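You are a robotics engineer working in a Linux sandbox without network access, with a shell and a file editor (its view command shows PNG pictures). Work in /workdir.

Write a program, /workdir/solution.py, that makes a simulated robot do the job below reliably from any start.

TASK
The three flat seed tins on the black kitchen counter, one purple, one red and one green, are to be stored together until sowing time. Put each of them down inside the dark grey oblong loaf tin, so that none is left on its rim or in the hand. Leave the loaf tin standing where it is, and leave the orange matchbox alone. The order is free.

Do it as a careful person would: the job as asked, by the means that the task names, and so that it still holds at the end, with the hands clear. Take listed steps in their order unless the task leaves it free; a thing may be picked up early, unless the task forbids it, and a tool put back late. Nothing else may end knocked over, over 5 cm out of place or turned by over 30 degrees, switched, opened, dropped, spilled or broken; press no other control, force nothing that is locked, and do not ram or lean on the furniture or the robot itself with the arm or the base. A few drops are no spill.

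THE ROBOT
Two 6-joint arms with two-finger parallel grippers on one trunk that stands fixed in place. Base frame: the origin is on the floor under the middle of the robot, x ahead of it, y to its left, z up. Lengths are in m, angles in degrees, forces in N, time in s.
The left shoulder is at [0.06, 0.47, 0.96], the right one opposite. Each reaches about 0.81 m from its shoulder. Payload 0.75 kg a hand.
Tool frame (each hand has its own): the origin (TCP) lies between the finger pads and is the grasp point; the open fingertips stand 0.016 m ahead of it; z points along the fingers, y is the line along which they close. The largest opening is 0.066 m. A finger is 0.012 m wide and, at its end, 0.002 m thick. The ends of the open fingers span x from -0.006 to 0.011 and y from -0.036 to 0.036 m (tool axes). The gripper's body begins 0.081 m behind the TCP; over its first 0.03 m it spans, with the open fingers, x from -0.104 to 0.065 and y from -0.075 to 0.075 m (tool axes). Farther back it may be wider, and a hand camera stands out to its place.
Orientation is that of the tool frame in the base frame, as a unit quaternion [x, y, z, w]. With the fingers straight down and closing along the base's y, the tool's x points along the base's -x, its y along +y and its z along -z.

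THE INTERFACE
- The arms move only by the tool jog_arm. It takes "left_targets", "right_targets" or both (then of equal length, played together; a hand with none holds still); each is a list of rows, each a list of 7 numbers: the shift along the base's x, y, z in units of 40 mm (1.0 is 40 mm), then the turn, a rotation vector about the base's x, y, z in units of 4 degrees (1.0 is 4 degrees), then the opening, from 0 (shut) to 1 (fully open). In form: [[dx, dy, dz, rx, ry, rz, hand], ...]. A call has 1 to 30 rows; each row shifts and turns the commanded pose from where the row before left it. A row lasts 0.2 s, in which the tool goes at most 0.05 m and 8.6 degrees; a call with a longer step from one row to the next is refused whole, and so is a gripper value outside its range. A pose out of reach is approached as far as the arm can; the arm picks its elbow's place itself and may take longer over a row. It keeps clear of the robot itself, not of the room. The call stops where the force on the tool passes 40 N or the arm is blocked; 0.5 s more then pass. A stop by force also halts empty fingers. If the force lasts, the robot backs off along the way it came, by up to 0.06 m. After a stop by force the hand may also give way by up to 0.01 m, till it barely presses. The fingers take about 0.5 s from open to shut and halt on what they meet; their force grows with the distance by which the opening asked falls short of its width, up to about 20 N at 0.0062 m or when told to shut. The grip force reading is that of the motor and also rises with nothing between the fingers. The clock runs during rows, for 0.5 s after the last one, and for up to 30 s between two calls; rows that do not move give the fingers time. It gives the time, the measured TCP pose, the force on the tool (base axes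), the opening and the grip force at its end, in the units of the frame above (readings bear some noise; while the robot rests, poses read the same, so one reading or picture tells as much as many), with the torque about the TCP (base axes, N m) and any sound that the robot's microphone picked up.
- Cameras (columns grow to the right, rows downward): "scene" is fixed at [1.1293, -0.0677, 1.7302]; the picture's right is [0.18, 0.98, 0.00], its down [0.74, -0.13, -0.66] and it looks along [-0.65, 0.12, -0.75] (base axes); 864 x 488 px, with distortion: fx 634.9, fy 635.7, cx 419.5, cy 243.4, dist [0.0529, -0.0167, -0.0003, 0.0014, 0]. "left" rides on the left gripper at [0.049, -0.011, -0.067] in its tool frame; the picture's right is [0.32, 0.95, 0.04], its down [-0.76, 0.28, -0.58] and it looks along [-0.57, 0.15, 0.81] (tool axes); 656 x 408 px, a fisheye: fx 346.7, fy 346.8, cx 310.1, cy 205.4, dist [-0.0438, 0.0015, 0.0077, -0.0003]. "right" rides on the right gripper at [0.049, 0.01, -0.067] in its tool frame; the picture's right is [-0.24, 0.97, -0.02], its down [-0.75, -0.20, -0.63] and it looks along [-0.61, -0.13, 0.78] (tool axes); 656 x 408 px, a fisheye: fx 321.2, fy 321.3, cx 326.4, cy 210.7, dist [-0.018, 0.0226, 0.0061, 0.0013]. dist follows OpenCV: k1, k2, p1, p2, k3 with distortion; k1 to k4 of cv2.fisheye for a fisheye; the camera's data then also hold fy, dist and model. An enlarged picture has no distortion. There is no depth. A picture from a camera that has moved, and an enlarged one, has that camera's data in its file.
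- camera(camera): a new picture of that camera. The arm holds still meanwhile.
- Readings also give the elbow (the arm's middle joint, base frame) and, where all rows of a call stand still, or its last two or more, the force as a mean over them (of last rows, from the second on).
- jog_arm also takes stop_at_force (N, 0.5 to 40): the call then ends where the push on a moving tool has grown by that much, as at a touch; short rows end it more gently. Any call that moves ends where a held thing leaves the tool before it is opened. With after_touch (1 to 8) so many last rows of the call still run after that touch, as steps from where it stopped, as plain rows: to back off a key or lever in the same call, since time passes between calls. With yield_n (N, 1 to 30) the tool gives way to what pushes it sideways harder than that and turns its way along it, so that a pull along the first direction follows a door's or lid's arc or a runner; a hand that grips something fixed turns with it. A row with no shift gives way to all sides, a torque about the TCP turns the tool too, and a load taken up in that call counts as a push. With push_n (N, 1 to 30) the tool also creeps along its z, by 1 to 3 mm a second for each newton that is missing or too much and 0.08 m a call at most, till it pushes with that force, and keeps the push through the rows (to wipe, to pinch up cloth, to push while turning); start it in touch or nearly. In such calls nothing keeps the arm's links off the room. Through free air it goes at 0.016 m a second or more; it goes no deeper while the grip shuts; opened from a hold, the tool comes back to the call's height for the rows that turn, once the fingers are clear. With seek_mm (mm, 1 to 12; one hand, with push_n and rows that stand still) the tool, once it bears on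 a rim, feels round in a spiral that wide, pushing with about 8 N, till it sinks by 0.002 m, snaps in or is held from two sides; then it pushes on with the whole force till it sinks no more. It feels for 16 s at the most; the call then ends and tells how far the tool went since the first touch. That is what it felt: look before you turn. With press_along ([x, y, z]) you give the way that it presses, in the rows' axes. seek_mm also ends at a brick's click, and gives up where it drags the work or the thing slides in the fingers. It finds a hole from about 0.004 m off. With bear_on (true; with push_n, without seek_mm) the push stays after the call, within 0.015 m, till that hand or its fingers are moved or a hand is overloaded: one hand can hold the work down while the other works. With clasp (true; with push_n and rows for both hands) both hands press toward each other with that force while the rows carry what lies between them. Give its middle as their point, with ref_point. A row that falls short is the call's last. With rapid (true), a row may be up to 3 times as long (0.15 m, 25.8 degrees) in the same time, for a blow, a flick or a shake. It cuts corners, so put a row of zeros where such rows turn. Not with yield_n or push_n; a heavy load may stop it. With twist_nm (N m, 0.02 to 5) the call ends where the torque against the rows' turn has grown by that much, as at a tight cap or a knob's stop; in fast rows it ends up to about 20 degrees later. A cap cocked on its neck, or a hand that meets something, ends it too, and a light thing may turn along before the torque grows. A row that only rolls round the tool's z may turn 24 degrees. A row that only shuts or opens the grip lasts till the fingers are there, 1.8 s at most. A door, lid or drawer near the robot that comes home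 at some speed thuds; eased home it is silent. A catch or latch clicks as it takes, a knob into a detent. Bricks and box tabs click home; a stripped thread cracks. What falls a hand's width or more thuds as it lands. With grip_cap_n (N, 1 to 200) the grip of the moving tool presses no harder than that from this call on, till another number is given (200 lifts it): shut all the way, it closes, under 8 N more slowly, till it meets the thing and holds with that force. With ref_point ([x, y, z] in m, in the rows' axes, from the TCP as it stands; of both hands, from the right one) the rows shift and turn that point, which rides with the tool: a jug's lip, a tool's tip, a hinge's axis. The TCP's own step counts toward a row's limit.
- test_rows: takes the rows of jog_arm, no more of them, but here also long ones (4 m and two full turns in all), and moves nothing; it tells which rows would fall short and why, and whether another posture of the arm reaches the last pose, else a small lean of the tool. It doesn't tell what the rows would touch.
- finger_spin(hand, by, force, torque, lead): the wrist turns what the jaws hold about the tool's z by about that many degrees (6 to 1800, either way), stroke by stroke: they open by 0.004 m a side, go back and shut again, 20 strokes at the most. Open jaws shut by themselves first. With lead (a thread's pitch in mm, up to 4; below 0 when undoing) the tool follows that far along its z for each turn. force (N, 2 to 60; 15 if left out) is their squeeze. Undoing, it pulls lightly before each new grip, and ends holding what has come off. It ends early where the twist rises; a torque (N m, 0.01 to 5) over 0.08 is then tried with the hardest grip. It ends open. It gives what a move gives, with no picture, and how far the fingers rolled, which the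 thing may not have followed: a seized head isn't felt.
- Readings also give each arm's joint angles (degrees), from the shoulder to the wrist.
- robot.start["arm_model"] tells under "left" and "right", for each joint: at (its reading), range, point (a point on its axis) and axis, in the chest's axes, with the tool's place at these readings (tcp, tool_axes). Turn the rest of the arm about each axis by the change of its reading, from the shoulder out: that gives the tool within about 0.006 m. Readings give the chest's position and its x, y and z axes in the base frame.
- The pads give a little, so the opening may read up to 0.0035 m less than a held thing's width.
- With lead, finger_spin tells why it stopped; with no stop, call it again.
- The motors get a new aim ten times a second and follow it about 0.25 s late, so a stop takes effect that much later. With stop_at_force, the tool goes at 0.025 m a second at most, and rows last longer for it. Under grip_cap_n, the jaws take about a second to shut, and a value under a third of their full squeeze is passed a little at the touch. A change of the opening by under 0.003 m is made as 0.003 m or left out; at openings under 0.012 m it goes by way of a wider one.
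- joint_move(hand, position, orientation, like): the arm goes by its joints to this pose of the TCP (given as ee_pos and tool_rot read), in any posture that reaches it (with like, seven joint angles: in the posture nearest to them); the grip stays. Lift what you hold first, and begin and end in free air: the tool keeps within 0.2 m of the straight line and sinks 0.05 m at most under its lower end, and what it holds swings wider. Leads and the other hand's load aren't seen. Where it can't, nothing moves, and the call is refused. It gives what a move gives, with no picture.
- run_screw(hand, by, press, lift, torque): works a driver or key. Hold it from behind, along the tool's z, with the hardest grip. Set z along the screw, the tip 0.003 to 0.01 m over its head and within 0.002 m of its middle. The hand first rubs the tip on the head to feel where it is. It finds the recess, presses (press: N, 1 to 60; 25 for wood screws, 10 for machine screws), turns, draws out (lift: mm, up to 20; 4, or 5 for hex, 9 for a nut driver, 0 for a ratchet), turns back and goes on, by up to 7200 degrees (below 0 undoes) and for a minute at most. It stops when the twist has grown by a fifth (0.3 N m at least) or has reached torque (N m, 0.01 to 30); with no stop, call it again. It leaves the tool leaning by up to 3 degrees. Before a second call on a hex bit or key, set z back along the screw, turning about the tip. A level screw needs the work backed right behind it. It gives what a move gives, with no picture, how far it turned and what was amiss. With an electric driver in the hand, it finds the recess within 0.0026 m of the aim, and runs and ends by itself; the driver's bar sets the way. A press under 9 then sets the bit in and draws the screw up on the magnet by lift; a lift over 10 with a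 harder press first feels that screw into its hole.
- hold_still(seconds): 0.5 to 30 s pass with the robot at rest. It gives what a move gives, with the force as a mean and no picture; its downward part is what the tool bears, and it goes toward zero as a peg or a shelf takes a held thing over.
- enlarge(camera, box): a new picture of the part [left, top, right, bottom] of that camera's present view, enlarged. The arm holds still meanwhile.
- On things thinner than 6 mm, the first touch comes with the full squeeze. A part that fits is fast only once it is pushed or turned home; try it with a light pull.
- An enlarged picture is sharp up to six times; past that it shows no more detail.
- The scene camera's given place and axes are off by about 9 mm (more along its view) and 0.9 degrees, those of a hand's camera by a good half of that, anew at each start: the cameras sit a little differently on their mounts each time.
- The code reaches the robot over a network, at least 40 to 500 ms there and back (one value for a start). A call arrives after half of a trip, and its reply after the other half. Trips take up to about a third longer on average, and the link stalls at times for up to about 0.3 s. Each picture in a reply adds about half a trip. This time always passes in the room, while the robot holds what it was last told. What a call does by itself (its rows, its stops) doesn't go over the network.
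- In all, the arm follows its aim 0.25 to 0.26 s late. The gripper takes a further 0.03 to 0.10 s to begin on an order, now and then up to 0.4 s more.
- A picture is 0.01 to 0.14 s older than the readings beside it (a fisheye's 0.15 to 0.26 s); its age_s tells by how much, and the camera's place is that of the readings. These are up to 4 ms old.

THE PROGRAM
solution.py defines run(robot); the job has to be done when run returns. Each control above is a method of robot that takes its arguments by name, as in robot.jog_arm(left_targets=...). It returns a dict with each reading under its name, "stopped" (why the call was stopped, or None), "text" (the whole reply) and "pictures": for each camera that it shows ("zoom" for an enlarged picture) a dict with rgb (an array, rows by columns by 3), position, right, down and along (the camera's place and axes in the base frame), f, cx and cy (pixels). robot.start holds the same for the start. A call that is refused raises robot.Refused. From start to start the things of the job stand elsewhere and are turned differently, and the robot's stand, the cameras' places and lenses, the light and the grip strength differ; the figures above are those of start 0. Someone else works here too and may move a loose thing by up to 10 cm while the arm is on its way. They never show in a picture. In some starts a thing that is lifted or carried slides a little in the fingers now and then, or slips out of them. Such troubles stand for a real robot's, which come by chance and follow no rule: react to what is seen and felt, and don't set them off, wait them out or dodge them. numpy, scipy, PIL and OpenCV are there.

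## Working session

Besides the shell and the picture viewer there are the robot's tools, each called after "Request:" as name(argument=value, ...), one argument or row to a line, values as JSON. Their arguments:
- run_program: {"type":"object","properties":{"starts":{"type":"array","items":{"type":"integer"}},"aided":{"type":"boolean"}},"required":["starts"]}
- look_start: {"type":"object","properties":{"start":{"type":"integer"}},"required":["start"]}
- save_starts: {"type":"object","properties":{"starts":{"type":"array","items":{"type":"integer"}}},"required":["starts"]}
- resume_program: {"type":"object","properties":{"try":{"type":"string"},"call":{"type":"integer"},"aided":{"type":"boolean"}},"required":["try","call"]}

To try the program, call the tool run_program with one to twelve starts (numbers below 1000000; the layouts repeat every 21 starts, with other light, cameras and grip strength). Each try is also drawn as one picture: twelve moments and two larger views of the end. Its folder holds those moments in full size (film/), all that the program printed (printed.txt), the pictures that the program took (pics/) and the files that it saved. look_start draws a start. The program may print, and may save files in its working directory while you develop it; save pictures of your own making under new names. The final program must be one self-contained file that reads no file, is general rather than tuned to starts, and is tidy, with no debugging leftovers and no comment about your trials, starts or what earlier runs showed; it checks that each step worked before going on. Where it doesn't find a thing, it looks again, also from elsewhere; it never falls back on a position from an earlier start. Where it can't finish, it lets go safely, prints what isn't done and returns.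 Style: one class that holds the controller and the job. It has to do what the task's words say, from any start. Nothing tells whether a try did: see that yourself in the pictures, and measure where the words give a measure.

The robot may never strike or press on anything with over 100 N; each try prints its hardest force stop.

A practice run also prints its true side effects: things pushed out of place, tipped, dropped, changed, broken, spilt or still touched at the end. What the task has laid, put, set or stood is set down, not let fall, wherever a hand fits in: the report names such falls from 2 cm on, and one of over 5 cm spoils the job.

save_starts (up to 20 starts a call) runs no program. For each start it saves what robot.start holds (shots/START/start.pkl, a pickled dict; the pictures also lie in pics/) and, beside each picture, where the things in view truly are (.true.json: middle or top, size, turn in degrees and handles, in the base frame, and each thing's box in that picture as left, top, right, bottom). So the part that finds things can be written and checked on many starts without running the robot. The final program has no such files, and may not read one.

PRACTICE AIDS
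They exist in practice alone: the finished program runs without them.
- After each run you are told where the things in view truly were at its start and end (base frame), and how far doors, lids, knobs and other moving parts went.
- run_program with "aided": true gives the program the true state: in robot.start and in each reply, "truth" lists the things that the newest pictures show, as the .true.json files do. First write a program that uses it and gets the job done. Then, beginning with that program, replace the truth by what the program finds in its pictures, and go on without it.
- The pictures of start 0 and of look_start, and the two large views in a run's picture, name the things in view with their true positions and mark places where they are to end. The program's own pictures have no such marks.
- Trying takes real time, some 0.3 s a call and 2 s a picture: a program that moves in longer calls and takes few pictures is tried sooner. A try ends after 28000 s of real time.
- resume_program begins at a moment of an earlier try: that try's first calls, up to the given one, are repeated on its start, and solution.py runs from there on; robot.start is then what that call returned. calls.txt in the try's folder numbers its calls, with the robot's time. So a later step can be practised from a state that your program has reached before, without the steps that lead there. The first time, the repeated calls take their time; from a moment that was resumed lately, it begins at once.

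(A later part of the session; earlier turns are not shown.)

```bash
cd /workdir && ls -la . dev runs | head -80 && cat dev/common.py dev/vis.py
```

```text
.:
total 40
drwxr-xr-x   7 agent agent 4096 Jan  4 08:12 .
drwxr-xr-x  22 root  root  4096 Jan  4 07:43 ..
drwxr-xr-x   2 agent agent 4096 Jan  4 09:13 dev
drwxr-xr-x   2 agent agent 4096 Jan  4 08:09 pics
drwxr-xr-x  10 agent agent 4096 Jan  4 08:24 runs
-rw-r--r--   1 agent agent  590 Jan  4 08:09 sheet.py
drwxr-xr-x 102 agent agent 4096 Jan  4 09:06 shots
-rw-r--r--   1 agent agent 7089 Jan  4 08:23 solution.py
drwxr-xr-x   3 agent agent 4096 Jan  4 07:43 start0

dev:
total 564
drwxr-xr-x 2 agent agent   4096 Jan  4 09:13 .
drwxr-xr-x 7 agent agent   4096 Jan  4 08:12 ..
-rw-r--r-- 1 agent agent    548 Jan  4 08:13 a1.py
-rw-r--r-- 1 agent agent   2554 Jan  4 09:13 a10.py
-rw-r--r-- 1 agent agent    999 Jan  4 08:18 a2.py
-rw-r--r-- 1 agent agent   2188 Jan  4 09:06 a3.py
-rw-r--r-- 1 agent agent   1887 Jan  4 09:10 a4.py
-rw-r--r-- 1 agent agent    849 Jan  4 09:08 a5.py
-rw-r--r-- 1 agent agent   3740 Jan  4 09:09 a6.py
-rw-r--r-- 1 agent agent   1861 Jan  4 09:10 a7.py
-rw-r--r-- 1 agent agent   2653 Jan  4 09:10 a8.py
-rw-r--r-- 1 agent agent   2142 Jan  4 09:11 a9.py
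-rw-r--r-- 1 agent agent   5692 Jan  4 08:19 common.py
-rw-r--r-- 1 agent agent    605 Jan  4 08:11 e1.py
-rw-r--r-- 1 agent agent    858 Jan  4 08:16 e2.py
-rw-r--r-- 1 agent agent    764 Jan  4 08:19 e3.py
-rw-r--r-- 1 agent agent   1397 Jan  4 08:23 e4.py
-rw-r--r-- 1 agent agent    537 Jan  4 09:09 mounts.pkl
-rw-r--r-- 1 agent agent 487852 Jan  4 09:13 obs.pkl
-rw-r--r-- 1 agent agent   4366 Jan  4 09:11 vis.py

runs:
total 40
drwxr-xr-x 10 agent agent 4096 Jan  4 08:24 .
drwxr-xr-x  7 agent agent 4096 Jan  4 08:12 ..
drwxr-xr-x  4 agent agent 4096 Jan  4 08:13 003_start0
drwxr-xr-x  4 agent agent 4096 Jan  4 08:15 004_start5
drwxr-xr-x  4 agent agent 4096 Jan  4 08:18 005_start5
drwxr-xr-x  4 agent agent 4096 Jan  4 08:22 006_start0
drwxr-xr-x  4 agent agent 4096 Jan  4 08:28 007_start13
drwxr-xr-x  4 agent agent 4096 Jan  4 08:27 007_start17
drwxr-xr-x  4 agent agent 4096 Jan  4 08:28 007_start2
drwxr-xr-x  4 agent agent 4096 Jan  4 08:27 007_start5
import pickle
import numpy as np, cv2
from scipy.spatial.transform import Rotation as Rot
np.set_printoptions(precision=4,suppress=True,linewidth=200)
def camR(p): return np.stack([p['right'],p['down'],p['along']],1)
def proj_cam(p,P):
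    P=np.atleast_2d(P); d=p.get('dist'); m=p.get('model')
    if m=='fisheye':
        r=np.hypot(P[:,0],P[:,1]); t=np.arctan2(r,P[:,2]); t2=t*t
        s=t*(1+t2*(d[0]+t2*(d[1]+t2*(d[2]+t2*d[3]))))/np.maximum(r,1e-9); x,y=P[:,0]*s,P[:,1]*s
    else:
        x,y=P[:,0]/P[:,2],P[:,1]/P[:,2]
        if d is not None:
            r2=x*x+y*y; k=1+r2*(d[0]+r2*(d[1]+r2*d[4]))
            x,y=x*k+2*d[2]*x*y+d[3]*(r2+2*x*x), y*k+d[2]*(r2+2*y*y)+2*d[3]*x*y
    return np.stack([p['f']*x+p['cx'],p.get('fy',p['f'])*y+p['cy']],1)
def proj(p,P): return proj_cam(p,(np.atleast_2d(P)-p['position'])@camR(p))
DOWN=np.diag([-1.,1,-1])
class X:
    def __init__(s,robot):
        s.r=robot; s.last=robot.start; s.log=[('start',robot.start)]
        s.cmd={h:s.pose(h) for h in ('left','right')}; s.open={'left':1.,'right':1.}
    def pose(s,h): return np.array(s.last[h+'_ee_pos']),Rot.from_quat(s.last[h+'_tool_rot']).as_matrix()
    def go(s,h,p,R=None,g=None,step=0.03,still=0,tag='',**k):
        p0,R0=s.cmd[h]; R=R0 if R is None else R; p=np.array(p,float)
        if g is not None: s.open[h]=g
        rv=Rot.from_matrix(R@R0.T).as_rotvec(degrees=True); d=p-p0
        n=int(max(1,np.ceil(np.linalg.norm(d)/step),np.ceil(np.linalg.norm(rv)/8)))
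        rows=[[*(d/n/.04),*(rv/n/4),s.open[h]]]*n+[[0]*6+[s.open[h]]]*still
        for i in range(0,len(rows),30):
            s.last=s.r.jog_arm(**{h+'_targets':[[float(x) for x in r] for r in rows[i:i+30]]},**k)
        s.cmd[h]=(p,R); s.log.append(('go'+tag,{**{a:b for a,b in s.last.items()},'cmd':(p,R),'hand':h}))
        pm,Rm=s.pose(h)
        print(tag,'t',s.last['clock'],'cmd',p,'err mm',np.round((pm-p)*1e3,1),'deg',np.round(Rot.from_matrix(Rm@R.T).as_rotvec(degrees=True),1),'F',s.last[h+'_wrist_force'],'gap',s.last[h+'_finger_gap'],s.last['stopped'])
        return s.last
    def cam(s,c,tag=''):
        r=s.r.camera(camera=c); s.log.append(('cam'+tag,r)); return r
    def zoom(s,P,half,tag=''):
        p=s.r.start['pictures']['scene']; u=proj(p,P)[0]; w=half*p['f']/np.linalg.norm(P-p['position'])
        r=s.r.enlarge(camera='scene',box=[int(max(0,u[0]-w)),int(max(0,u[1]-w)),int(min(863,u[0]+w)),int(min(487,u[1]+w))]); s.log.append(('zoom'+tag,r)); return r
    def save(s): pickle.dump(s.log,open('log.pkl','wb'))
def Rz(a): return Rot.from_euler('z',a,degrees=True).as_matrix()
def Ry(a): return Rot.from_euler('y',a,degrees=True).as_matrix()
def Rx(a): return Rot.from_euler('x',a,degrees=True).as_matrix()
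class Kin:
    def __init__(s,m,chest):
        idx=[0,1,3,4,5,6]
        s.at=np.array(m['at'])[idx]; s.pt=np.array(m['point'])[idx]+chest; s.ax=np.array(m['axis'])[idx]; s.ax/=np.linalg.norm(s.ax,axis=1)[:,None]
        s.tcp=np.array(m['tcp'])+chest; s.R=Rot.from_matrix(np.array(m['tool_axes']).T).as_matrix()
    def fk(s,q,jac=False):
        R=np.eye(3); t=np.zeros(3); A=[];P=[]
        for a,p,d in zip(s.ax,s.pt,np.radians(q-s.at)):
            A.append(R@a);P.append(R@p+t)
            r=Rot.from_rotvec(a*d).as_matrix(); t=t+R@(p-r@p); R=R@r
        p=R@s.tcp+t
        if jac: return p,R@s.R,np.array([np.r_[np.cross(a,p-o),a] for a,o in zip(A,P)]).T
        return p,R@s.R
    def ik(s,p,R,q):
        q=np.array(q,float)
        for i in range(40):
            pp,RR,J=s.fk(q,True); e=np.r_[p-pp,Rot.from_matrix(R@RR.T).as_rotvec()]
            if np.linalg.norm(e)<1e-7: break
            q+=np.degrees(np.linalg.solve(J.T@J+1e-6*np.eye(6),J.T@e))
        return q
def Q(r,h): return np.array(r[h+'_joint angles'])[[0,1,3,4,5,6]]
SH={'left':np.array([.06,.47,.96]),'right':np.array([.06,-.47,.96])}
L1,L2,L3,A1=0.30585,0.3,0.19974,np.radians(11.227)
def rz(a): c,s=np.cos(a),np.sin(a); return np.array([[c,-s,0],[s,c,0],[0,0,1]])
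def ry(a): c,s=np.cos(a),np.sin(a); return np.array([[c,0,s],[0,1,0],[-s,0,c]])
def fk(h,q):
    B=rz(q[0]); F=B@ry(q[1]+q[2]); R=F@rz(q[3])@ry(q[4])@rz(q[5])
    return SH[h]+L1*(B@ry(q[1]+A1))[:,2]+L2*F[:,2]+L3*R[:,2],R
def ik(h,p,R):
    w=p-L3*R[:,2]-SH[h]; d=np.linalg.norm(w)
    if d>L1+L2: return None
    q0=np.arctan2(w[1],w[0]); bend=np.arccos((d*d-L1*L1-L2*L2)/(2*L1*L2))
    up=np.arctan2(np.hypot(w[0],w[1]),w[2])-np.arctan2(L2*np.sin(bend),L1+L2*np.cos(bend))
    W=(rz(q0)@ry(up+bend)).T@R
    return np.array([q0,up-A1,bend+A1,np.arctan2(W[1,2],W[0,2]),np.arccos(W[2,2]),np.arctan2(W[2,1],-W[2,0])])
def ok(q): 
    if q is None: return False
    d=np.degrees(q); return d[1]<67 and d[2]>25 and abs(d[3])<100 and 15<d[4]<122 and abs(d[5])<168
def goq(s,h,q,g=None,tag='',speed=1.,still=0,**k):
    p0,R0=s.cmd[h]; q0=ik(h,p0,R0)
    if g is not None: s.open[h]=g
    n=1
    while True:
        P=[fk(h,q0+(q-q0)*i/n) for i in range(n+1)]
        rows=np.array([[*((b[0]-a[0])/.04),*(Rot.from_matrix(b[1]@a[1].T).as_rotvec(degrees=True)/4),s.open[h]] for a,b in zip(P,P[1:])])
        if np.linalg.norm(rows[:,:3],axis=1).max()<=.8*speed and np.linalg.norm(rows[:,3:6],axis=1).max()<=2*speed: break
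        n+=1
    rows=rows.tolist()+[[0]*6+[s.open[h]]]*still
    for i in range(0,len(rows),30): s.last=s.r.jog_arm(**{h+'_targets':rows[i:i+30]},**k)
    p,R=s.cmd[h]=P[-1]; s.log.append(('go'+tag,{**s.last,'cmd':(p,R),'hand':h}))
    pm,Rm=s.pose(h); qm=ik(h,pm,Rm); f=lambda v:np.round(v,1)
    print(tag,n,s.last['clock'],'mm',f((pm-p)*1e3),'dq',f(np.degrees(q-q0)),'qc-qm',np.round(np.degrees(q-qm),2),'F',s.last[h+'_wrist_force'],s.last['stopped'],[k for k in s.last if 'reach' in k])
    return s.last
X.goq=goq
from common import *
from scipy import ndimage
from scipy.optimize import least_squares
HUES={'purple':(263,32),'red':(-2,17),'green':(138,36)}
def unit(v): return v/np.maximum(np.linalg.norm(v,axis=-1,keepdims=True),1e-12)
def rays_cam(p,uv):
    uv=np.atleast_2d(uv).astype(float); foc=np.array([p['f'],p.get('fy',p['f'])])
    m=(uv-[p['cx'],p['cy']])/foc
    for _ in range(8):
        r=np.linalg.norm(m,axis=1,keepdims=True)
        d=np.c_[m*np.sinc(r/np.pi),np.cos(r)] if p.get('model')=='fisheye' else np.c_[m,np.ones(len(m))]
        m=m+(uv-proj_cam(p,d))/foc
    return unit(d)
def balanced(p):
    rgb=p['rgb'].astype(np.float32)/255; s=rgb[::4,::4].reshape(-1,3); top=s.max(1)
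    grey=s[(top>.06)&(top<.9)&(top-s.min(1)<.3*top)]
    cast=np.median(grey/grey.mean(1,keepdims=True),0)
    return cv2.GaussianBlur(rgb/cast,(0,0),.8)
def sample(img,uv): return cv2.remap(img,uv[...,0].astype(np.float32),uv[...,1].astype(np.float32),cv2.INTER_LINEAR,borderMode=cv2.BORDER_REPLICATE)
def blobs(p,colour):
    rgb=balanced(p); hue,sat,val=cv2.split(cv2.cvtColor(rgb,cv2.COLOR_RGB2HSV)); chroma=sat*val
    mid,tol=HUES[colour]; near=lambda m,t: abs((hue-m+180)%360-180)<t
    core=(near(mid,tol)&(sat>.17)&(chroma>.065)).astype(np.uint8)
    core=cv2.morphologyEx(cv2.morphologyEx(core,cv2.MORPH_OPEN,np.ones((2,2))),cv2.MORPH_CLOSE,np.ones((5,5)))
    n,lab,st,_=cv2.connectedComponentsWithStats(core); out=[]
    for j in range(1,n):
        if st[j,4]<120: continue
        m=lab==j; size=np.sqrt(st[j,4]); level=np.percentile(chroma[m],70)
        if level<.085: continue
        dist=cv2.distanceTransform((~m).astype(np.uint8),cv2.DIST_L2,3)
        own=near(mid,tol+8)|(near(mid+85,62) if colour=='purple' else False)
        full=own&(dist<.25*size)&(chroma>max(.05,(.36 if colour=='red' else .25)*level))&(sat>.17)
        low=val-chroma; white=np.percentile(low[dist<.1*size],99.5); dull=max(np.percentile(low[(dist>.15*size)&(dist<.3*size)],70),np.median(low[m]))
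        if colour!='purple' and white>dull+.15: full|=(low>(white+dull)/2)&(dist<.13*size)
        full=cv2.morphologyEx(full.astype(np.uint8),cv2.MORPH_OPEN,np.ones((2,2)))
        k=2*int(.05*size)+3
        _,parts=cv2.connectedComponents(cv2.morphologyEx(full,cv2.MORPH_CLOSE,np.ones((k,k))))
        full=(parts==np.bincount(parts[m&(full>0)]).argmax())
        hull=cv2.convexHull(cv2.findNonZero(full.astype(np.uint8)))[:,0].astype(float)
        ring=np.r_[hull,hull[:1]]; arc=np.r_[0,np.cumsum(np.linalg.norm(np.diff(ring,axis=0),axis=1))]
        t=np.linspace(0,arc[-1],72,endpoint=False); uv=np.c_[np.interp(t,arc,ring[:,0]),np.interp(t,arc,ring[:,1])]
        tan=unit(np.roll(uv,-1,0)-np.roll(uv,1,0)); nrm=np.c_[tan[:,1],-tan[:,0]]
        reach=2.5+.025*size; steps=np.arange(-reach-1,reach+1,.25)
        prof=np.mean([sample(rgb,(uv+a*tan)[:,None]+steps[:,None]*nrm[:,None]) for a in (-2,-1,0,1,2)],0)
        g=ndimage.gaussian_filter1d(prof,2,axis=1,order=1)*4
        gc=-ndimage.gaussian_filter1d(np.ptp(prof,axis=2),2,axis=1,order=1)*4
        sc=gc+.5*np.linalg.norm(g,axis=2)
        peak=(sc>np.roll(sc,1,1))&(sc>=np.roll(sc,-1,1))&(sc>.45*sc.max(1,keepdims=True))&(sc>.05*level); peak[:,:2]=peak[:,-2:]=False
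        i=len(steps)-1-peak[:,::-1].argmax(1); good=peak.any(1)
        out.append(dict(mask=full,hull=hull,uv=(uv+steps[i,None]*nrm)[good],mid=uv.mean(0),area=cv2.contourArea(hull.astype(np.float32)),level=level))
    return out
DIRS=np.array([[1,0,0],[0,1,0],[0,0,1],[1,1,0],[1,-1,0],[1,0,1],[1,0,-1],[0,1,1],[0,1,-1]],float)
def box_gap(o,d,c,R,size,r=.0055):
    n=unit(np.cross((d@R)[:,None],DIRS))
    return (abs(n@((o-c)@R))-abs(n)@(size/2-r)).max(1)-r

def finger_mask(p,o,R,half,grow=5):
    m=np.zeros(p['rgb'].shape[:2],np.uint8)
    sec=np.array([[[.0102,.0015,.016],[.0102,-.0004,.016],[.0002,-.0004,.016]],[[.0192,.0217,-.03],[.0192,.004,-.03],[-.016,.004,-.03]],[[.033,.027,-.042],[.033,.005,-.042],[-.021,.005,-.042]],[[.033,.027,-.056],[.033,.006,-.056],[-.025,.006,-.056]]])
    for s in (1,-1):
        for a,b in zip(sec,sec[1:]):
            P=((a+np.linspace(0,1,6)[:,None,None]*(b-a)).reshape(-1,3)+[0,half,0])*[1,s,1]
            cv2.fillConvexPoly(m,cv2.convexHull(np.round(proj_cam(p,(P-o)@R)).astype(np.int32)),1)
    m[[0,-1]]=1;m[:,[0,-1]]=1; m[p['rgb'].max(2)<3]=1
    return cv2.dilate(m,np.ones((2*grow+1,)*2))>0
```

```bash
cd /workdir && cat dev/a6.py dev/a9.py dev/a10.py dev/e4.py sheet.py
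```

```text
import sys,glob; sys.path.insert(0,'dev'); sys.path.insert(0,'.')
from vis import *
from sheet import sheet
np.set_printoptions(precision=2)
def tensor(rgb):
    g=cv2.GaussianBlur(rgb.astype(np.float32),(0,0),1.2)
    gx,gy=cv2.Sobel(g,-1,1,0,scale=1/8),cv2.Sobel(g,-1,0,1,scale=1/8)
    T=np.stack([(gx*gx).mean(2),(gx*gy).mean(2),(gy*gy).mean(2)],2)
    e=T[...,0]+T[...,2]
    return (T/(np.sqrt(e)*(np.sqrt(e)+3)+1e-6)[...,None]).astype(np.float32)
def across(T,uv,n):
    t=sample(T,uv); return (t[...,0]-t[...,2])*(n[...,0]**2-n[...,1]**2)+4*t[...,1]*n[...,0]*n[...,1]
# xa xb tip_in tip_out xc yo yi xd
G0=np.array([9,-.85,-.54,1.27,18,21.5,4,-17.2])
def lines(G,half):
    xa,xb,ti,to,xc,yo,yi,xd=G/1e3; z0,z1=.016,-.03; out=[]
    for s in (1,-1):
        f=lambda x,y,z:np.array([x,s*(half+y),z])
        for a,b,n in ((f(xa,to,z0),f(xc,yo,z1),14),(f(xa,ti,z0),f(xc,yi,z1),14),(f(xb,ti,z0),f(xd,yi,z1),14),(f(xa,ti,z0),f(xb,ti,z0),6)):
            t=np.linspace(.1,.85,n)[:,None]; out.append(np.c_[a+t*(b-a),np.tile(unit(b-a),(n,1))])
    return np.concatenate(out)
def pr(S,G,e,half=None):
    l=lines(G,S['half'] if half is None else half); R=S['mR']@Rot.from_rotvec(e[3:],degrees=True).as_matrix(); o=S['mp']+e[:3]/1e3
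    a=proj_cam(S['p'],(l[:,:3]-o)@R); t=unit(proj_cam(S['p'],(l[:,:3]+l[:,3:]*1e-4-o)@R)-a)
    return a,np.c_[t[:,1],-t[:,0]]
def mk(p,rd,h,T):
    P=np.array(rd[h+'_ee_pos']);R=Rot.from_quat(rd[h+'_tool_rot']).as_matrix()
    return dict(p=p,mp=R.T@(p['position']-P),mR=R.T@camR(p),T=T,half=rd[h+'_finger_gap']/2)
def coarse(S,G):
    a,n=pr(S,G,np.zeros(6)); l=lines(G,S['half']); T=cv2.GaussianBlur(S['T'],(0,0),2)
    g=np.arange(-13,13.1,1); E=np.stack(np.meshgrid(g,g,g),-1).reshape(-1,3)
    uv=proj_cam(S['p'],((l[None,:,:3]-S['mp']-E[:,None]/1e3)@S['mR']).reshape(-1,3)).reshape(len(E),-1,2)
    sc=across(T,uv,n).mean(1); return np.r_[E[sc.argmax()],0,0,0]
def meas(S,G,e,rng):
    a,n=pr(S,G,e); st=np.arange(-rng,rng+.1,.2); sc=ndimage.gaussian_filter1d(across(S['T'],a[:,None]+st[:,None]*n[:,None],n[:,None]),4,axis=1); i=sc.argmax(1)
    return a+st[i,None]*n,n,(sc.max(1)>.2)&(i>0)&(i<len(st)-1)
if __name__=='__main__':
    SS=[]
    for d in sorted(glob.glob('runs/007*')):
        L=pickle.load(open(d+'/log.pkl','rb'))
        for h in ('left','right'):
            T=np.mean([tensor(r['pictures'][h]['rgb']) for t,r in L if t=='cam' and h in r['pictures']],0)
            SS.append(mk(L[0][1]['pictures'][h],L[0][1],h,T))
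    for i in range(20,90):
        s=pickle.load(open(f'shots/{i}/start.pkl','rb'))
        for h in ('left','right'): SS.append(mk(s['pictures'][h],s,h,tensor(s['pictures'][h]['rgb'])))
    G=G0.copy(); E=np.array([coarse(S,G) for S in SS]); N=len(SS)
    from scipy.sparse import lil_matrix
    for rng in (9,6,4,3):
        M=[meas(S,G,e,rng) for S,e in zip(SS,E)]
        def res(x):
            G=x[:8];E=x[8:].reshape(-1,6)
            return np.concatenate([np.r_[np.arcsinh(((pr(S,G,e)[0]-m[0])*m[1]).sum(1)*m[2]*2)/2,e/[3,3,3,.3,.3,.3]] for S,e,m in zip(SS,E,M)])
        sp=lil_matrix((102*N,8+6*N)); sp[:,:8]=1
        for k in range(N): sp[102*k:102*k+102,8+6*k:14+6*k]=1
        r=least_squares(res,np.r_[G,E.ravel()],jac_sparsity=sp,max_nfev=15,x_scale='jac'); G=r.x[:8];E=r.x[8:].reshape(-1,6)
        print(G,np.sqrt(np.mean(r.fun**2)),E.mean(0),E.std(0))
    print(E[:8]); print([int(m[2].sum()) for m in M]); print(abs(E).max(0))
    ims=[]
    for S,e in list(zip(SS,E))[6:10]:
        im=(255*(S['p']['rgb'][...,::-1]/255)**.7).astype(np.uint8).copy()
        for w in pr(S,G,e)[0]: cv2.circle(im,(int(w[0]+.5),int(w[1]+.5)),1,(0,255,255),-1)
        ims.append(im)
    sheet(ims,'pics/a.png',2); pickle.dump(E[:8],open('dev/mounts.pkl','wb'))
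import sys,glob,json; sys.path.insert(0,'dev'); sys.path.insert(0,'.')
from vis import *
from sheet import sheet
np.set_printoptions(precision=1)
for i in (0,2,5,8,9):
    t=[x for x in json.load(open(f'shots/{i}/pics/000_scene.true.json'))['things'] if x['name']=='loaf tin']; print(t[0]['size'],t[1]['size'],t[0]['top'][2],t[1]['foot_top_z'])
def rv(v): return cv2.Rodrigues(np.radians(v))[0]
def ring(L,W,r,z):
    a=np.linspace(0,np.pi/2,5); P=[]
    for k,(sx,sy) in enumerate(((1,1),(-1,1),(-1,-1),(1,-1))):
        P+=[[sx*(L/2-r)+r*np.cos(b+k*np.pi/2),sy*(W/2-r)+r*np.sin(b+k*np.pi/2),z] for b in a]
    P=np.array(P+P[:1]); s=np.r_[0,np.cumsum(np.linalg.norm(np.diff(P,axis=0),axis=1))]; t=np.linspace(0,s[-1],120,endpoint=False)
    return np.array([np.interp(t,s,P[:,k]) for k in range(3)]).T
ims=[]
for d in sorted(glob.glob('runs/007*')):
    L=pickle.load(open(d+'/log.pkl','rb')); T=[t for t in L[0][1]['truth'] if t['name']=='seed tin']; lf=[t for t in L[0][1]['truth'] if t['name']=='loaf tin'][1]
    Zs=[r['pictures']['zoom'] for t,r in L if t=='zoom']; obs=[]
    for k,c in enumerate(HUES):
        b=max(blobs(Zs[k+1],c),key=lambda b:b['area']); obs.append(rays_cam(Zs[k+1],b['uv']))
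    p=Zs[0]
    def res(x): return np.r_[np.concatenate([box_gap(p['position']+x[:3]/1e3,r@(rv(x[3:6])@camR(p)).T,np.array(t['centre']),Rz(t['yaw']),np.array(t['size'])+x[6:9]/1e3,.003+x[9]/1e3) for r,t in zip(obs,T)])*1e3,x/[9,9,9,.9,.9,.9,1,1,1,1]]
    r=least_squares(res,np.zeros(10)); r=least_squares(res,r.x,loss='cauchy',f_scale=.5); x=r.x; print(x,np.median(abs(r.fun)))
    o=p['position']+x[:3]/1e3; C=rv(x[3:6])@camR(p); im=(255*(p['rgb'][...,::-1]/255)**.6).astype(np.uint8).copy()
    l,w,h=lf['size']; rho=.0055
    P=ring(l-2*rho,w-2*rho,.013,h/2-rho)@Rz(lf['yaw']).T+lf['centre']; n=unit(np.cross(np.roll(P,-1,0)-np.roll(P,1,0),P-o))
    for Q,col in ((P+rho*n,(0,255,255)),(P-rho*n,(0,255,255)),(ring(l-.046,w-.046,.004,-h/2+.004)@Rz(lf['yaw']).T+lf['centre'],(0,0,255))):
        for u in proj_cam(p,(Q-o)@C): cv2.circle(im,(int(u[0]+.5),int(u[1]+.5)),1,col,-1)
    ims.append(im[:,200:660])
sheet(ims,'pics/a.png',4)
import sys,glob; sys.path.insert(0,'dev'); sys.path.insert(0,'.')
from vis import *
np.set_printoptions(precision=1)
OUT=pickle.load(open('dev/obs.pkl','rb'))
def jac(h,q):
    P,R=fk(h,q); J=[]
    for j in range(6):
        P2,R2=fk(h,q+np.eye(6)[j]*1e-5); J.append(np.r_[P2-P,Rot.from_matrix(R2@R.T).as_rotvec()]/1e-5)
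    return np.array(J).T
def rv(v): return cv2.Rodrigues(np.radians(v))[0]
I=np.eye(3);Z=np.zeros((3,3))
from scipy.linalg import block_diag as bd
for d,(T,V) in OUT.items():
  for h in ('left','right'):
    W=[]
    for v in V:
        if v['h']!=h: continue
        P,R=fk(h,v['q'])
        def res(x,obs):
            R2=rv(x[3:6])@R; o=P+x[:3]/1e3+R2@v['mp']; C=R2@v['mR']
            return np.concatenate([box_gap(o,r@C.T,np.array(T[k]['centre']),Rz(T[k]['yaw']),np.array(T[k]['size'])+x[6:]/1e3) for k,r in obs])*1e3
        obs=[]
        for ob in v['obs']:
            if len(ob[1])<55: continue
            f=lambda x:np.r_[res(np.r_[x,0,0,0],[ob]),x/[30,30,30,10,10,10]]
            r=least_squares(f,np.zeros(6)); r=least_squares(f,r.x,loss='cauchy',f_scale=.4)
            if abs(r.x[:3]).max()<25 and np.mean(abs(r.fun)<.8)>.8: obs.append(ob); x0=r.x
        if not obs: continue
        r=least_squares(lambda x:np.r_[res(x,obs),x[6:]*10],np.r_[x0,0,0,0],loss='cauchy',f_scale=.4)
        f0=res(r.x,obs); A=np.array([(res(r.x+e*1e-3,obs)-f0)/1e-3 for e in np.eye(9)]).T; k=abs(f0)<1
        B=A[k][:,:6]; C=np.linalg.inv(B.T@B/1.0)+np.diag([.8]*3+[.2]*3)**2; W.append((np.linalg.cholesky(np.linalg.inv(C)).T,r.x[:6],P,R,v))

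    def err(th,w):
        q=w[4]['q']; F=fk(h,q); r=np.linalg.norm((F[0]-SH[h])[:2])
        dq=th[:6]+np.r_[0,th[12]*(np.sin(q[1]+A1)-.5),0,0,th[13]*np.sin(q[1]+q[2]+q[4]),0]+th[19:25]*(q-[0,.4,.9,0,1.6,0])+th[25:31]*np.tanh(np.degrees(w[4]['qc']-q)*3+[0,3.5,1,0,0,0])
        p,R=fk(h,q+np.radians(dq)); p=p+th[6:9]/1e3+R@th[9:12]/1e3; R=rv(np.r_[th[14:16],0])@R@rv(th[16:19])
        return np.r_[(p-w[2])*1e3,np.degrees(cv2.Rodrigues(R@w[3].T)[0][:,0])]-w[1]
    print(d[-7:],h,len(W),end=' ')
    base=np.r_[2,2,2,4,4,4,15,15,15,np.zeros(22)]; o=[]
    for name,idx,sd in (('base',[],0),('tool',[9,10,11],3),('sag',[12,13],1),('btilt',[14,15],2),('trot',[16,17],1),('gain',range(19,25),1),('lash',range(25,31),.2)):
        sg=base.copy(); sg[list(idx)]=sd
        r=least_squares(lambda z:np.r_[np.concatenate([w[0]@err(z*sg,w) for w in W]),z],np.zeros(31),loss='soft_l1',f_scale=2)
        print(name,round(2*r.cost),(r.x*sg)[list(idx)] if sd else (r.x*sg)[:9],end=' ')
    print()
def run(robot):
    x=X(robot); rng=np.random.default_rng(int(robot.start['pictures']['scene']['f']*10))
    T=[t for t in robot.start['truth'] if t['name']=='seed tin']
    loaf=[t for t in robot.start['truth'] if t['name']=='loaf tin' and 'centre' in t][0]
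    x.zoom(np.array(loaf['centre']),.17)
    for t in T: x.zoom(np.array(t['centre']),.06)
    for h in ('left','right'):
        home=SH[h]+[.24,0,.2]
        x.last=robot.joint_move(hand=h,position=home.tolist(),orientation=[0,1,0,0]); x.cmd[h]=(home,DOWN); x.log.append(('jm',x.last))
        print(x.last['clock'],x.last[h+'_ee_pos'],x.last[h+'_tool_rot'])
    for h in ('left','right'):
        home=SH[h]+[.24,0,.2]; n=0
        for tries in range(20000):
            c=np.array(T[rng.integers(3)]['centre'])
            R=Rz(rng.uniform(-180,180))@Ry(rng.uniform(-35,10))@Rx(rng.uniform(-15,15))@DOWN
            P=c+[rng.normal()*.02,rng.normal()*.02,rng.uniform(.125,.16)]
            look=R@[-.58,0,.81]
            if look[2]>-.55: continue
            P[:2]-=look[:2]/-look[2]*(P[2]-c[2])*.8
            q=ik(h,P,R)
            if not ok(q): continue
            q0=ik(h,*x.cmd[h])
            if min(fk(h,q0+(q-q0)*t)[0][2] for t in np.linspace(0,1,10))<c[2]+.115: continue
            x.goq(h,q); x.cam(h); n+=1
            if n>=22: break
        p,R=x.cmd[h]
        x.goq(h,ik(h,home,DOWN))
    x.save(); print(' '*2000)
import sys, cv2, numpy as np
def sheet(paths, out, cols=3, scale=1.0):
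    ims=[cv2.imread(p) if isinstance(p,str) else p for p in paths]
    h=max(i.shape[0] for i in ims); w=max(i.shape[1] for i in ims)
    rows=(len(ims)+cols-1)//cols
    S=np.zeros((rows*h,cols*w,3),np.uint8)
    for k,i in enumerate(ims):
        S[k//cols*h:k//cols*h+i.shape[0],k%cols*w:k%cols*w+i.shape[1]]=i
    if scale!=1: S=cv2.resize(S,None,fx=scale,fy=scale,interpolation=cv2.INTER_AREA)
    cv2.imwrite(out,S)
if __name__=='__main__':
    sheet(sys.argv[4:],sys.argv[1],int(sys.argv[2]),float(sys.argv[3]))
```

View /workdir/start0/pics/000_scene.png

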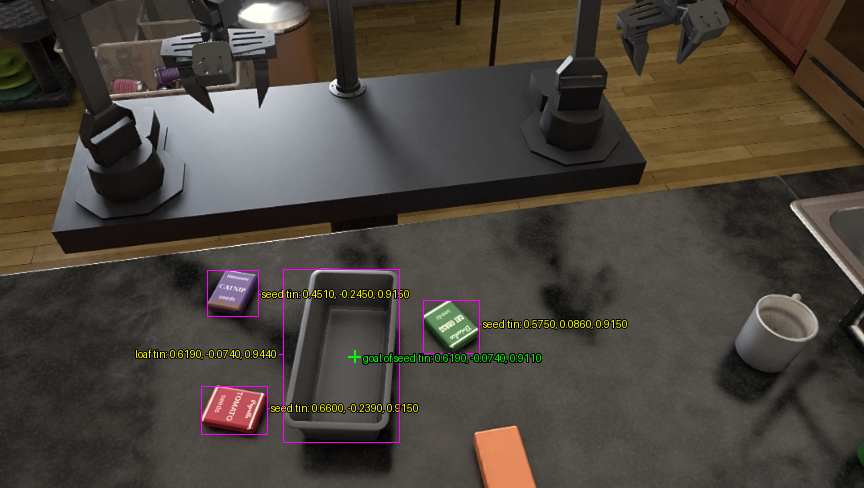

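```bash
cd /workdir && cat shots/0/pics/000_scene.true.json | head -c 2500; echo; python3 - <<'E'
import json,numpy as np,pickle
np.set_printoptions(precision=3,suppress=True,linewidth=200)
for i in list(range(21))+[21,42,63,26,47]:
    T=json.load(open(f'shots/{i}/pics/000_scene.true.json'))['things']
    print(i,' | '.join(f"{t['name'][:4]} {np.array(t['centre'])[:2]} {t['yaw']:.0f}" for t in T if 'centre' in t), T[0]['size'])
s=pickle.load(open('shots/0/start.pkl','rb')); print(s.keys()); print({k:(v if k!='rgb' else v.shape) for k,v in s['pictures']['right'].items()})
E
python3 sheet.py pics/a.png 4 0.55 $(for i in 1 2 3 4 5 6 7 8 9 10 11 12 13 14 15 16 17 18 19 20; do echo shots/$i/pics/000_scene.png; done)
```

```text
{"time_s": 0.0, "things": [{"name": "seed tin", "centre": [0.451, -0.245, 0.915], "size": [0.056, 0.076, 0.017], "yaw": 68.0, "tilt": 0, "foot_top_z": [0.907, 0.924], "box": [207, 270, 258, 316]}, {"name": "loaf tin", "top": [0.619, -0.074, 0.911], "size": [0.214, 0.089], "yaw": 168.0}, {"name": "seed tin", "centre": [0.66, -0.239, 0.915], "size": [0.056, 0.076, 0.017], "yaw": -21.0, "tilt": 0, "foot_top_z": [0.907, 0.924], "box": [201, 386, 267, 434]}, {"name": "seed tin", "centre": [0.575, 0.086, 0.915], "size": [0.056, 0.076, 0.017], "yaw": -63.0, "tilt": 0, "foot_top_z": [0.907, 0.924], "box": [423, 300, 479, 353]}, {"name": "loaf tin", "centre": [0.619, -0.074, 0.944], "size": [0.26, 0.135, 0.074], "yaw": 168.0, "tilt": 0, "foot_top_z": [0.907, 0.981], "box": [283, 269, 399, 442]}]}
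0 seed [ 0.451 -0.245] 68 | seed [ 0.66  -0.239] -21 | seed [0.575 0.086] -63 | loaf [ 0.619 -0.074] 168 [0.056, 0.076, 0.017]
1 seed [ 0.478 -0.467] -36 | seed [ 0.591 -0.438] -166 | seed [ 0.558 -0.139] -85 | loaf [ 0.548 -0.286] 174 [0.059, 0.08, 0.017]
2 seed [ 0.361 -0.132] 48 | seed [ 0.526 -0.106] -170 | seed [0.376 0.125] 3 | loaf [0.463 0.005] -174 | mug [0.599 0.617] 136 [0.053, 0.072, 0.018]
3 seed [ 0.517 -0.314] 103 | seed [ 0.632 -0.205] 138 | seed [0.55  0.083] -160 | loaf [ 0.577 -0.063] -177 | mug [0.652 0.449] 142 [0.056, 0.077, 0.019]
4 seed [ 0.398 -0.108] -179 | seed [ 0.618 -0.105] -97 | seed [0.486 0.177] 77 | loaf [0.598 0.004] 177 [0.058, 0.079, 0.019]
5 seed [ 0.435 -0.168] 158 | seed [ 0.61  -0.156] -141 | seed [0.509 0.106] 141 | loaf [ 0.568 -0.029] -178 [0.055, 0.074, 0.019]
6 seed [ 0.45  -0.133] -89 | seed [ 0.575 -0.156] -149 | seed [0.522 0.106] -101 | loaf [ 0.58  -0.017] 176 [0.057, 0.078, 0.019]
7 seed [ 0.311 -0.259] 43 | seed [ 0.54  -0.281] 142 | seed [0.435 0.127] -135 | loaf [ 0.487 -0.096] -171 [0.052, 0.072, 0.017]
8 seed [ 0.385 -0.337] 6 | seed [ 0.604 -0.293] 146 | seed [ 0.549 -0.007] 105 | loaf [ 0.528 -0.149] -180 | mug [0.625 0.604] 130 [0.058, 0.079, 0.019]
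9 seed [ 0.474 -0.179] -175 | seed [ 0.58 -0.18] 17 | seed [0.57  0.129] -51 | loaf [ 0.624 -0.021] 175 [0.055, 0.075, 0.018]
10 seed [ 0.396 -0.142] 156 | seed [ 0.576 -0.151] -179 | seed [0.484 0.151] 16 | loaf [0.541 0.007] 176 [0.054, 0.074, 0.019]
11 seed [ 0.538 -0.188] -74 | seed [ 0.567 -0.068] 177 | seed [0.521 0.197] -92 | loaf [0.557 0.083] -170 [0.053, 0.073, 0.018]
12 seed [ 0.396 -0.284] -172 | seed [ 0.558 -0.157] -103 | seed [0.493 0.082] 159 | loaf [ 0.515 -0.041] -180 | mug [0.566 0.654] 141 [0.056, 0.076, 0.018]
13 seed [ 0.444 -0.214] 115 | seed [ 0.549 -0.069] -44 | seed [0.506 0.205] -11 | loaf [0.54  0.061] -178 [0.055, 0.075, 0.017]
14 seed [ 0.435 -0.164] -85 | seed [ 0.599 -0.105] 89 | seed [0.474 0.198] 55 | loaf [0.5   0.022] 5 [0.051, 0.069, 0.019]
15 seed [0.498 0.123] 180 | seed [0.661 0.234] -107 | seed [0.574 0.502] 43 | loaf [0.571 0.375] -3 [0.057, 0.078, 0.019]
16 seed [ 0.345 -0.377] -120 | seed [ 0.567 -0.411] -21 | seed [ 0.534 -0.048] 71 | loaf [ 0.551 -0.246] -16 [0.059, 0.081, 0.018]
17 seed [ 0.424 -0.182] 49 | seed [ 0.544 -0.066] 69 | seed [0.48  0.206] -86 | loaf [0.512 0.059] 177 [0.057, 0.078, 0.018]
18 seed [ 0.434 -0.124] -50 | seed [ 0.591 -0.156] -28 | seed [0.499 0.155] -177 | loaf [0.602 0.013] 177 [0.055, 0.075, 0.017]
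19 seed [ 0.365 -0.327] 100 | seed [ 0.531 -0.267] 174 | seed [0.436 0.079] -97 | loaf [ 0.475 -0.1  ] -170 | mug [0.667 0.526] 128 [0.055, 0.076, 0.019]
20 seed [ 0.412 -0.388] 28 | seed [ 0.635 -0.393] 124 | seed [ 0.559 -0.094] 15 | loaf [ 0.544 -0.241] 174 [0.057, 0.078, 0.019]
21 seed [ 0.451 -0.245] 68 | seed [ 0.66  -0.239] -21 | seed [0.575 0.086] -63 | loaf [ 0.619 -0.074] 168 [0.056, 0.076, 0.017]
42 seed [ 0.451 -0.245] 68 | seed [ 0.66  -0.239] -21 | seed [0.575 0.086] -63 [0.056, 0.076, 0.017]
63 seed [ 0.451 -0.245] 68 | seed [ 0.66  -0.239] -21 | seed [0.575 0.086] -63 | loaf [ 0.619 -0.074] 168 [0.056, 0.076, 0.017]Traceback (most recent call last):
  File "<stdin>", line 5, in <module>
  File "<stdin>", line 5, in <genexpr>
KeyError: 'yaw'
```

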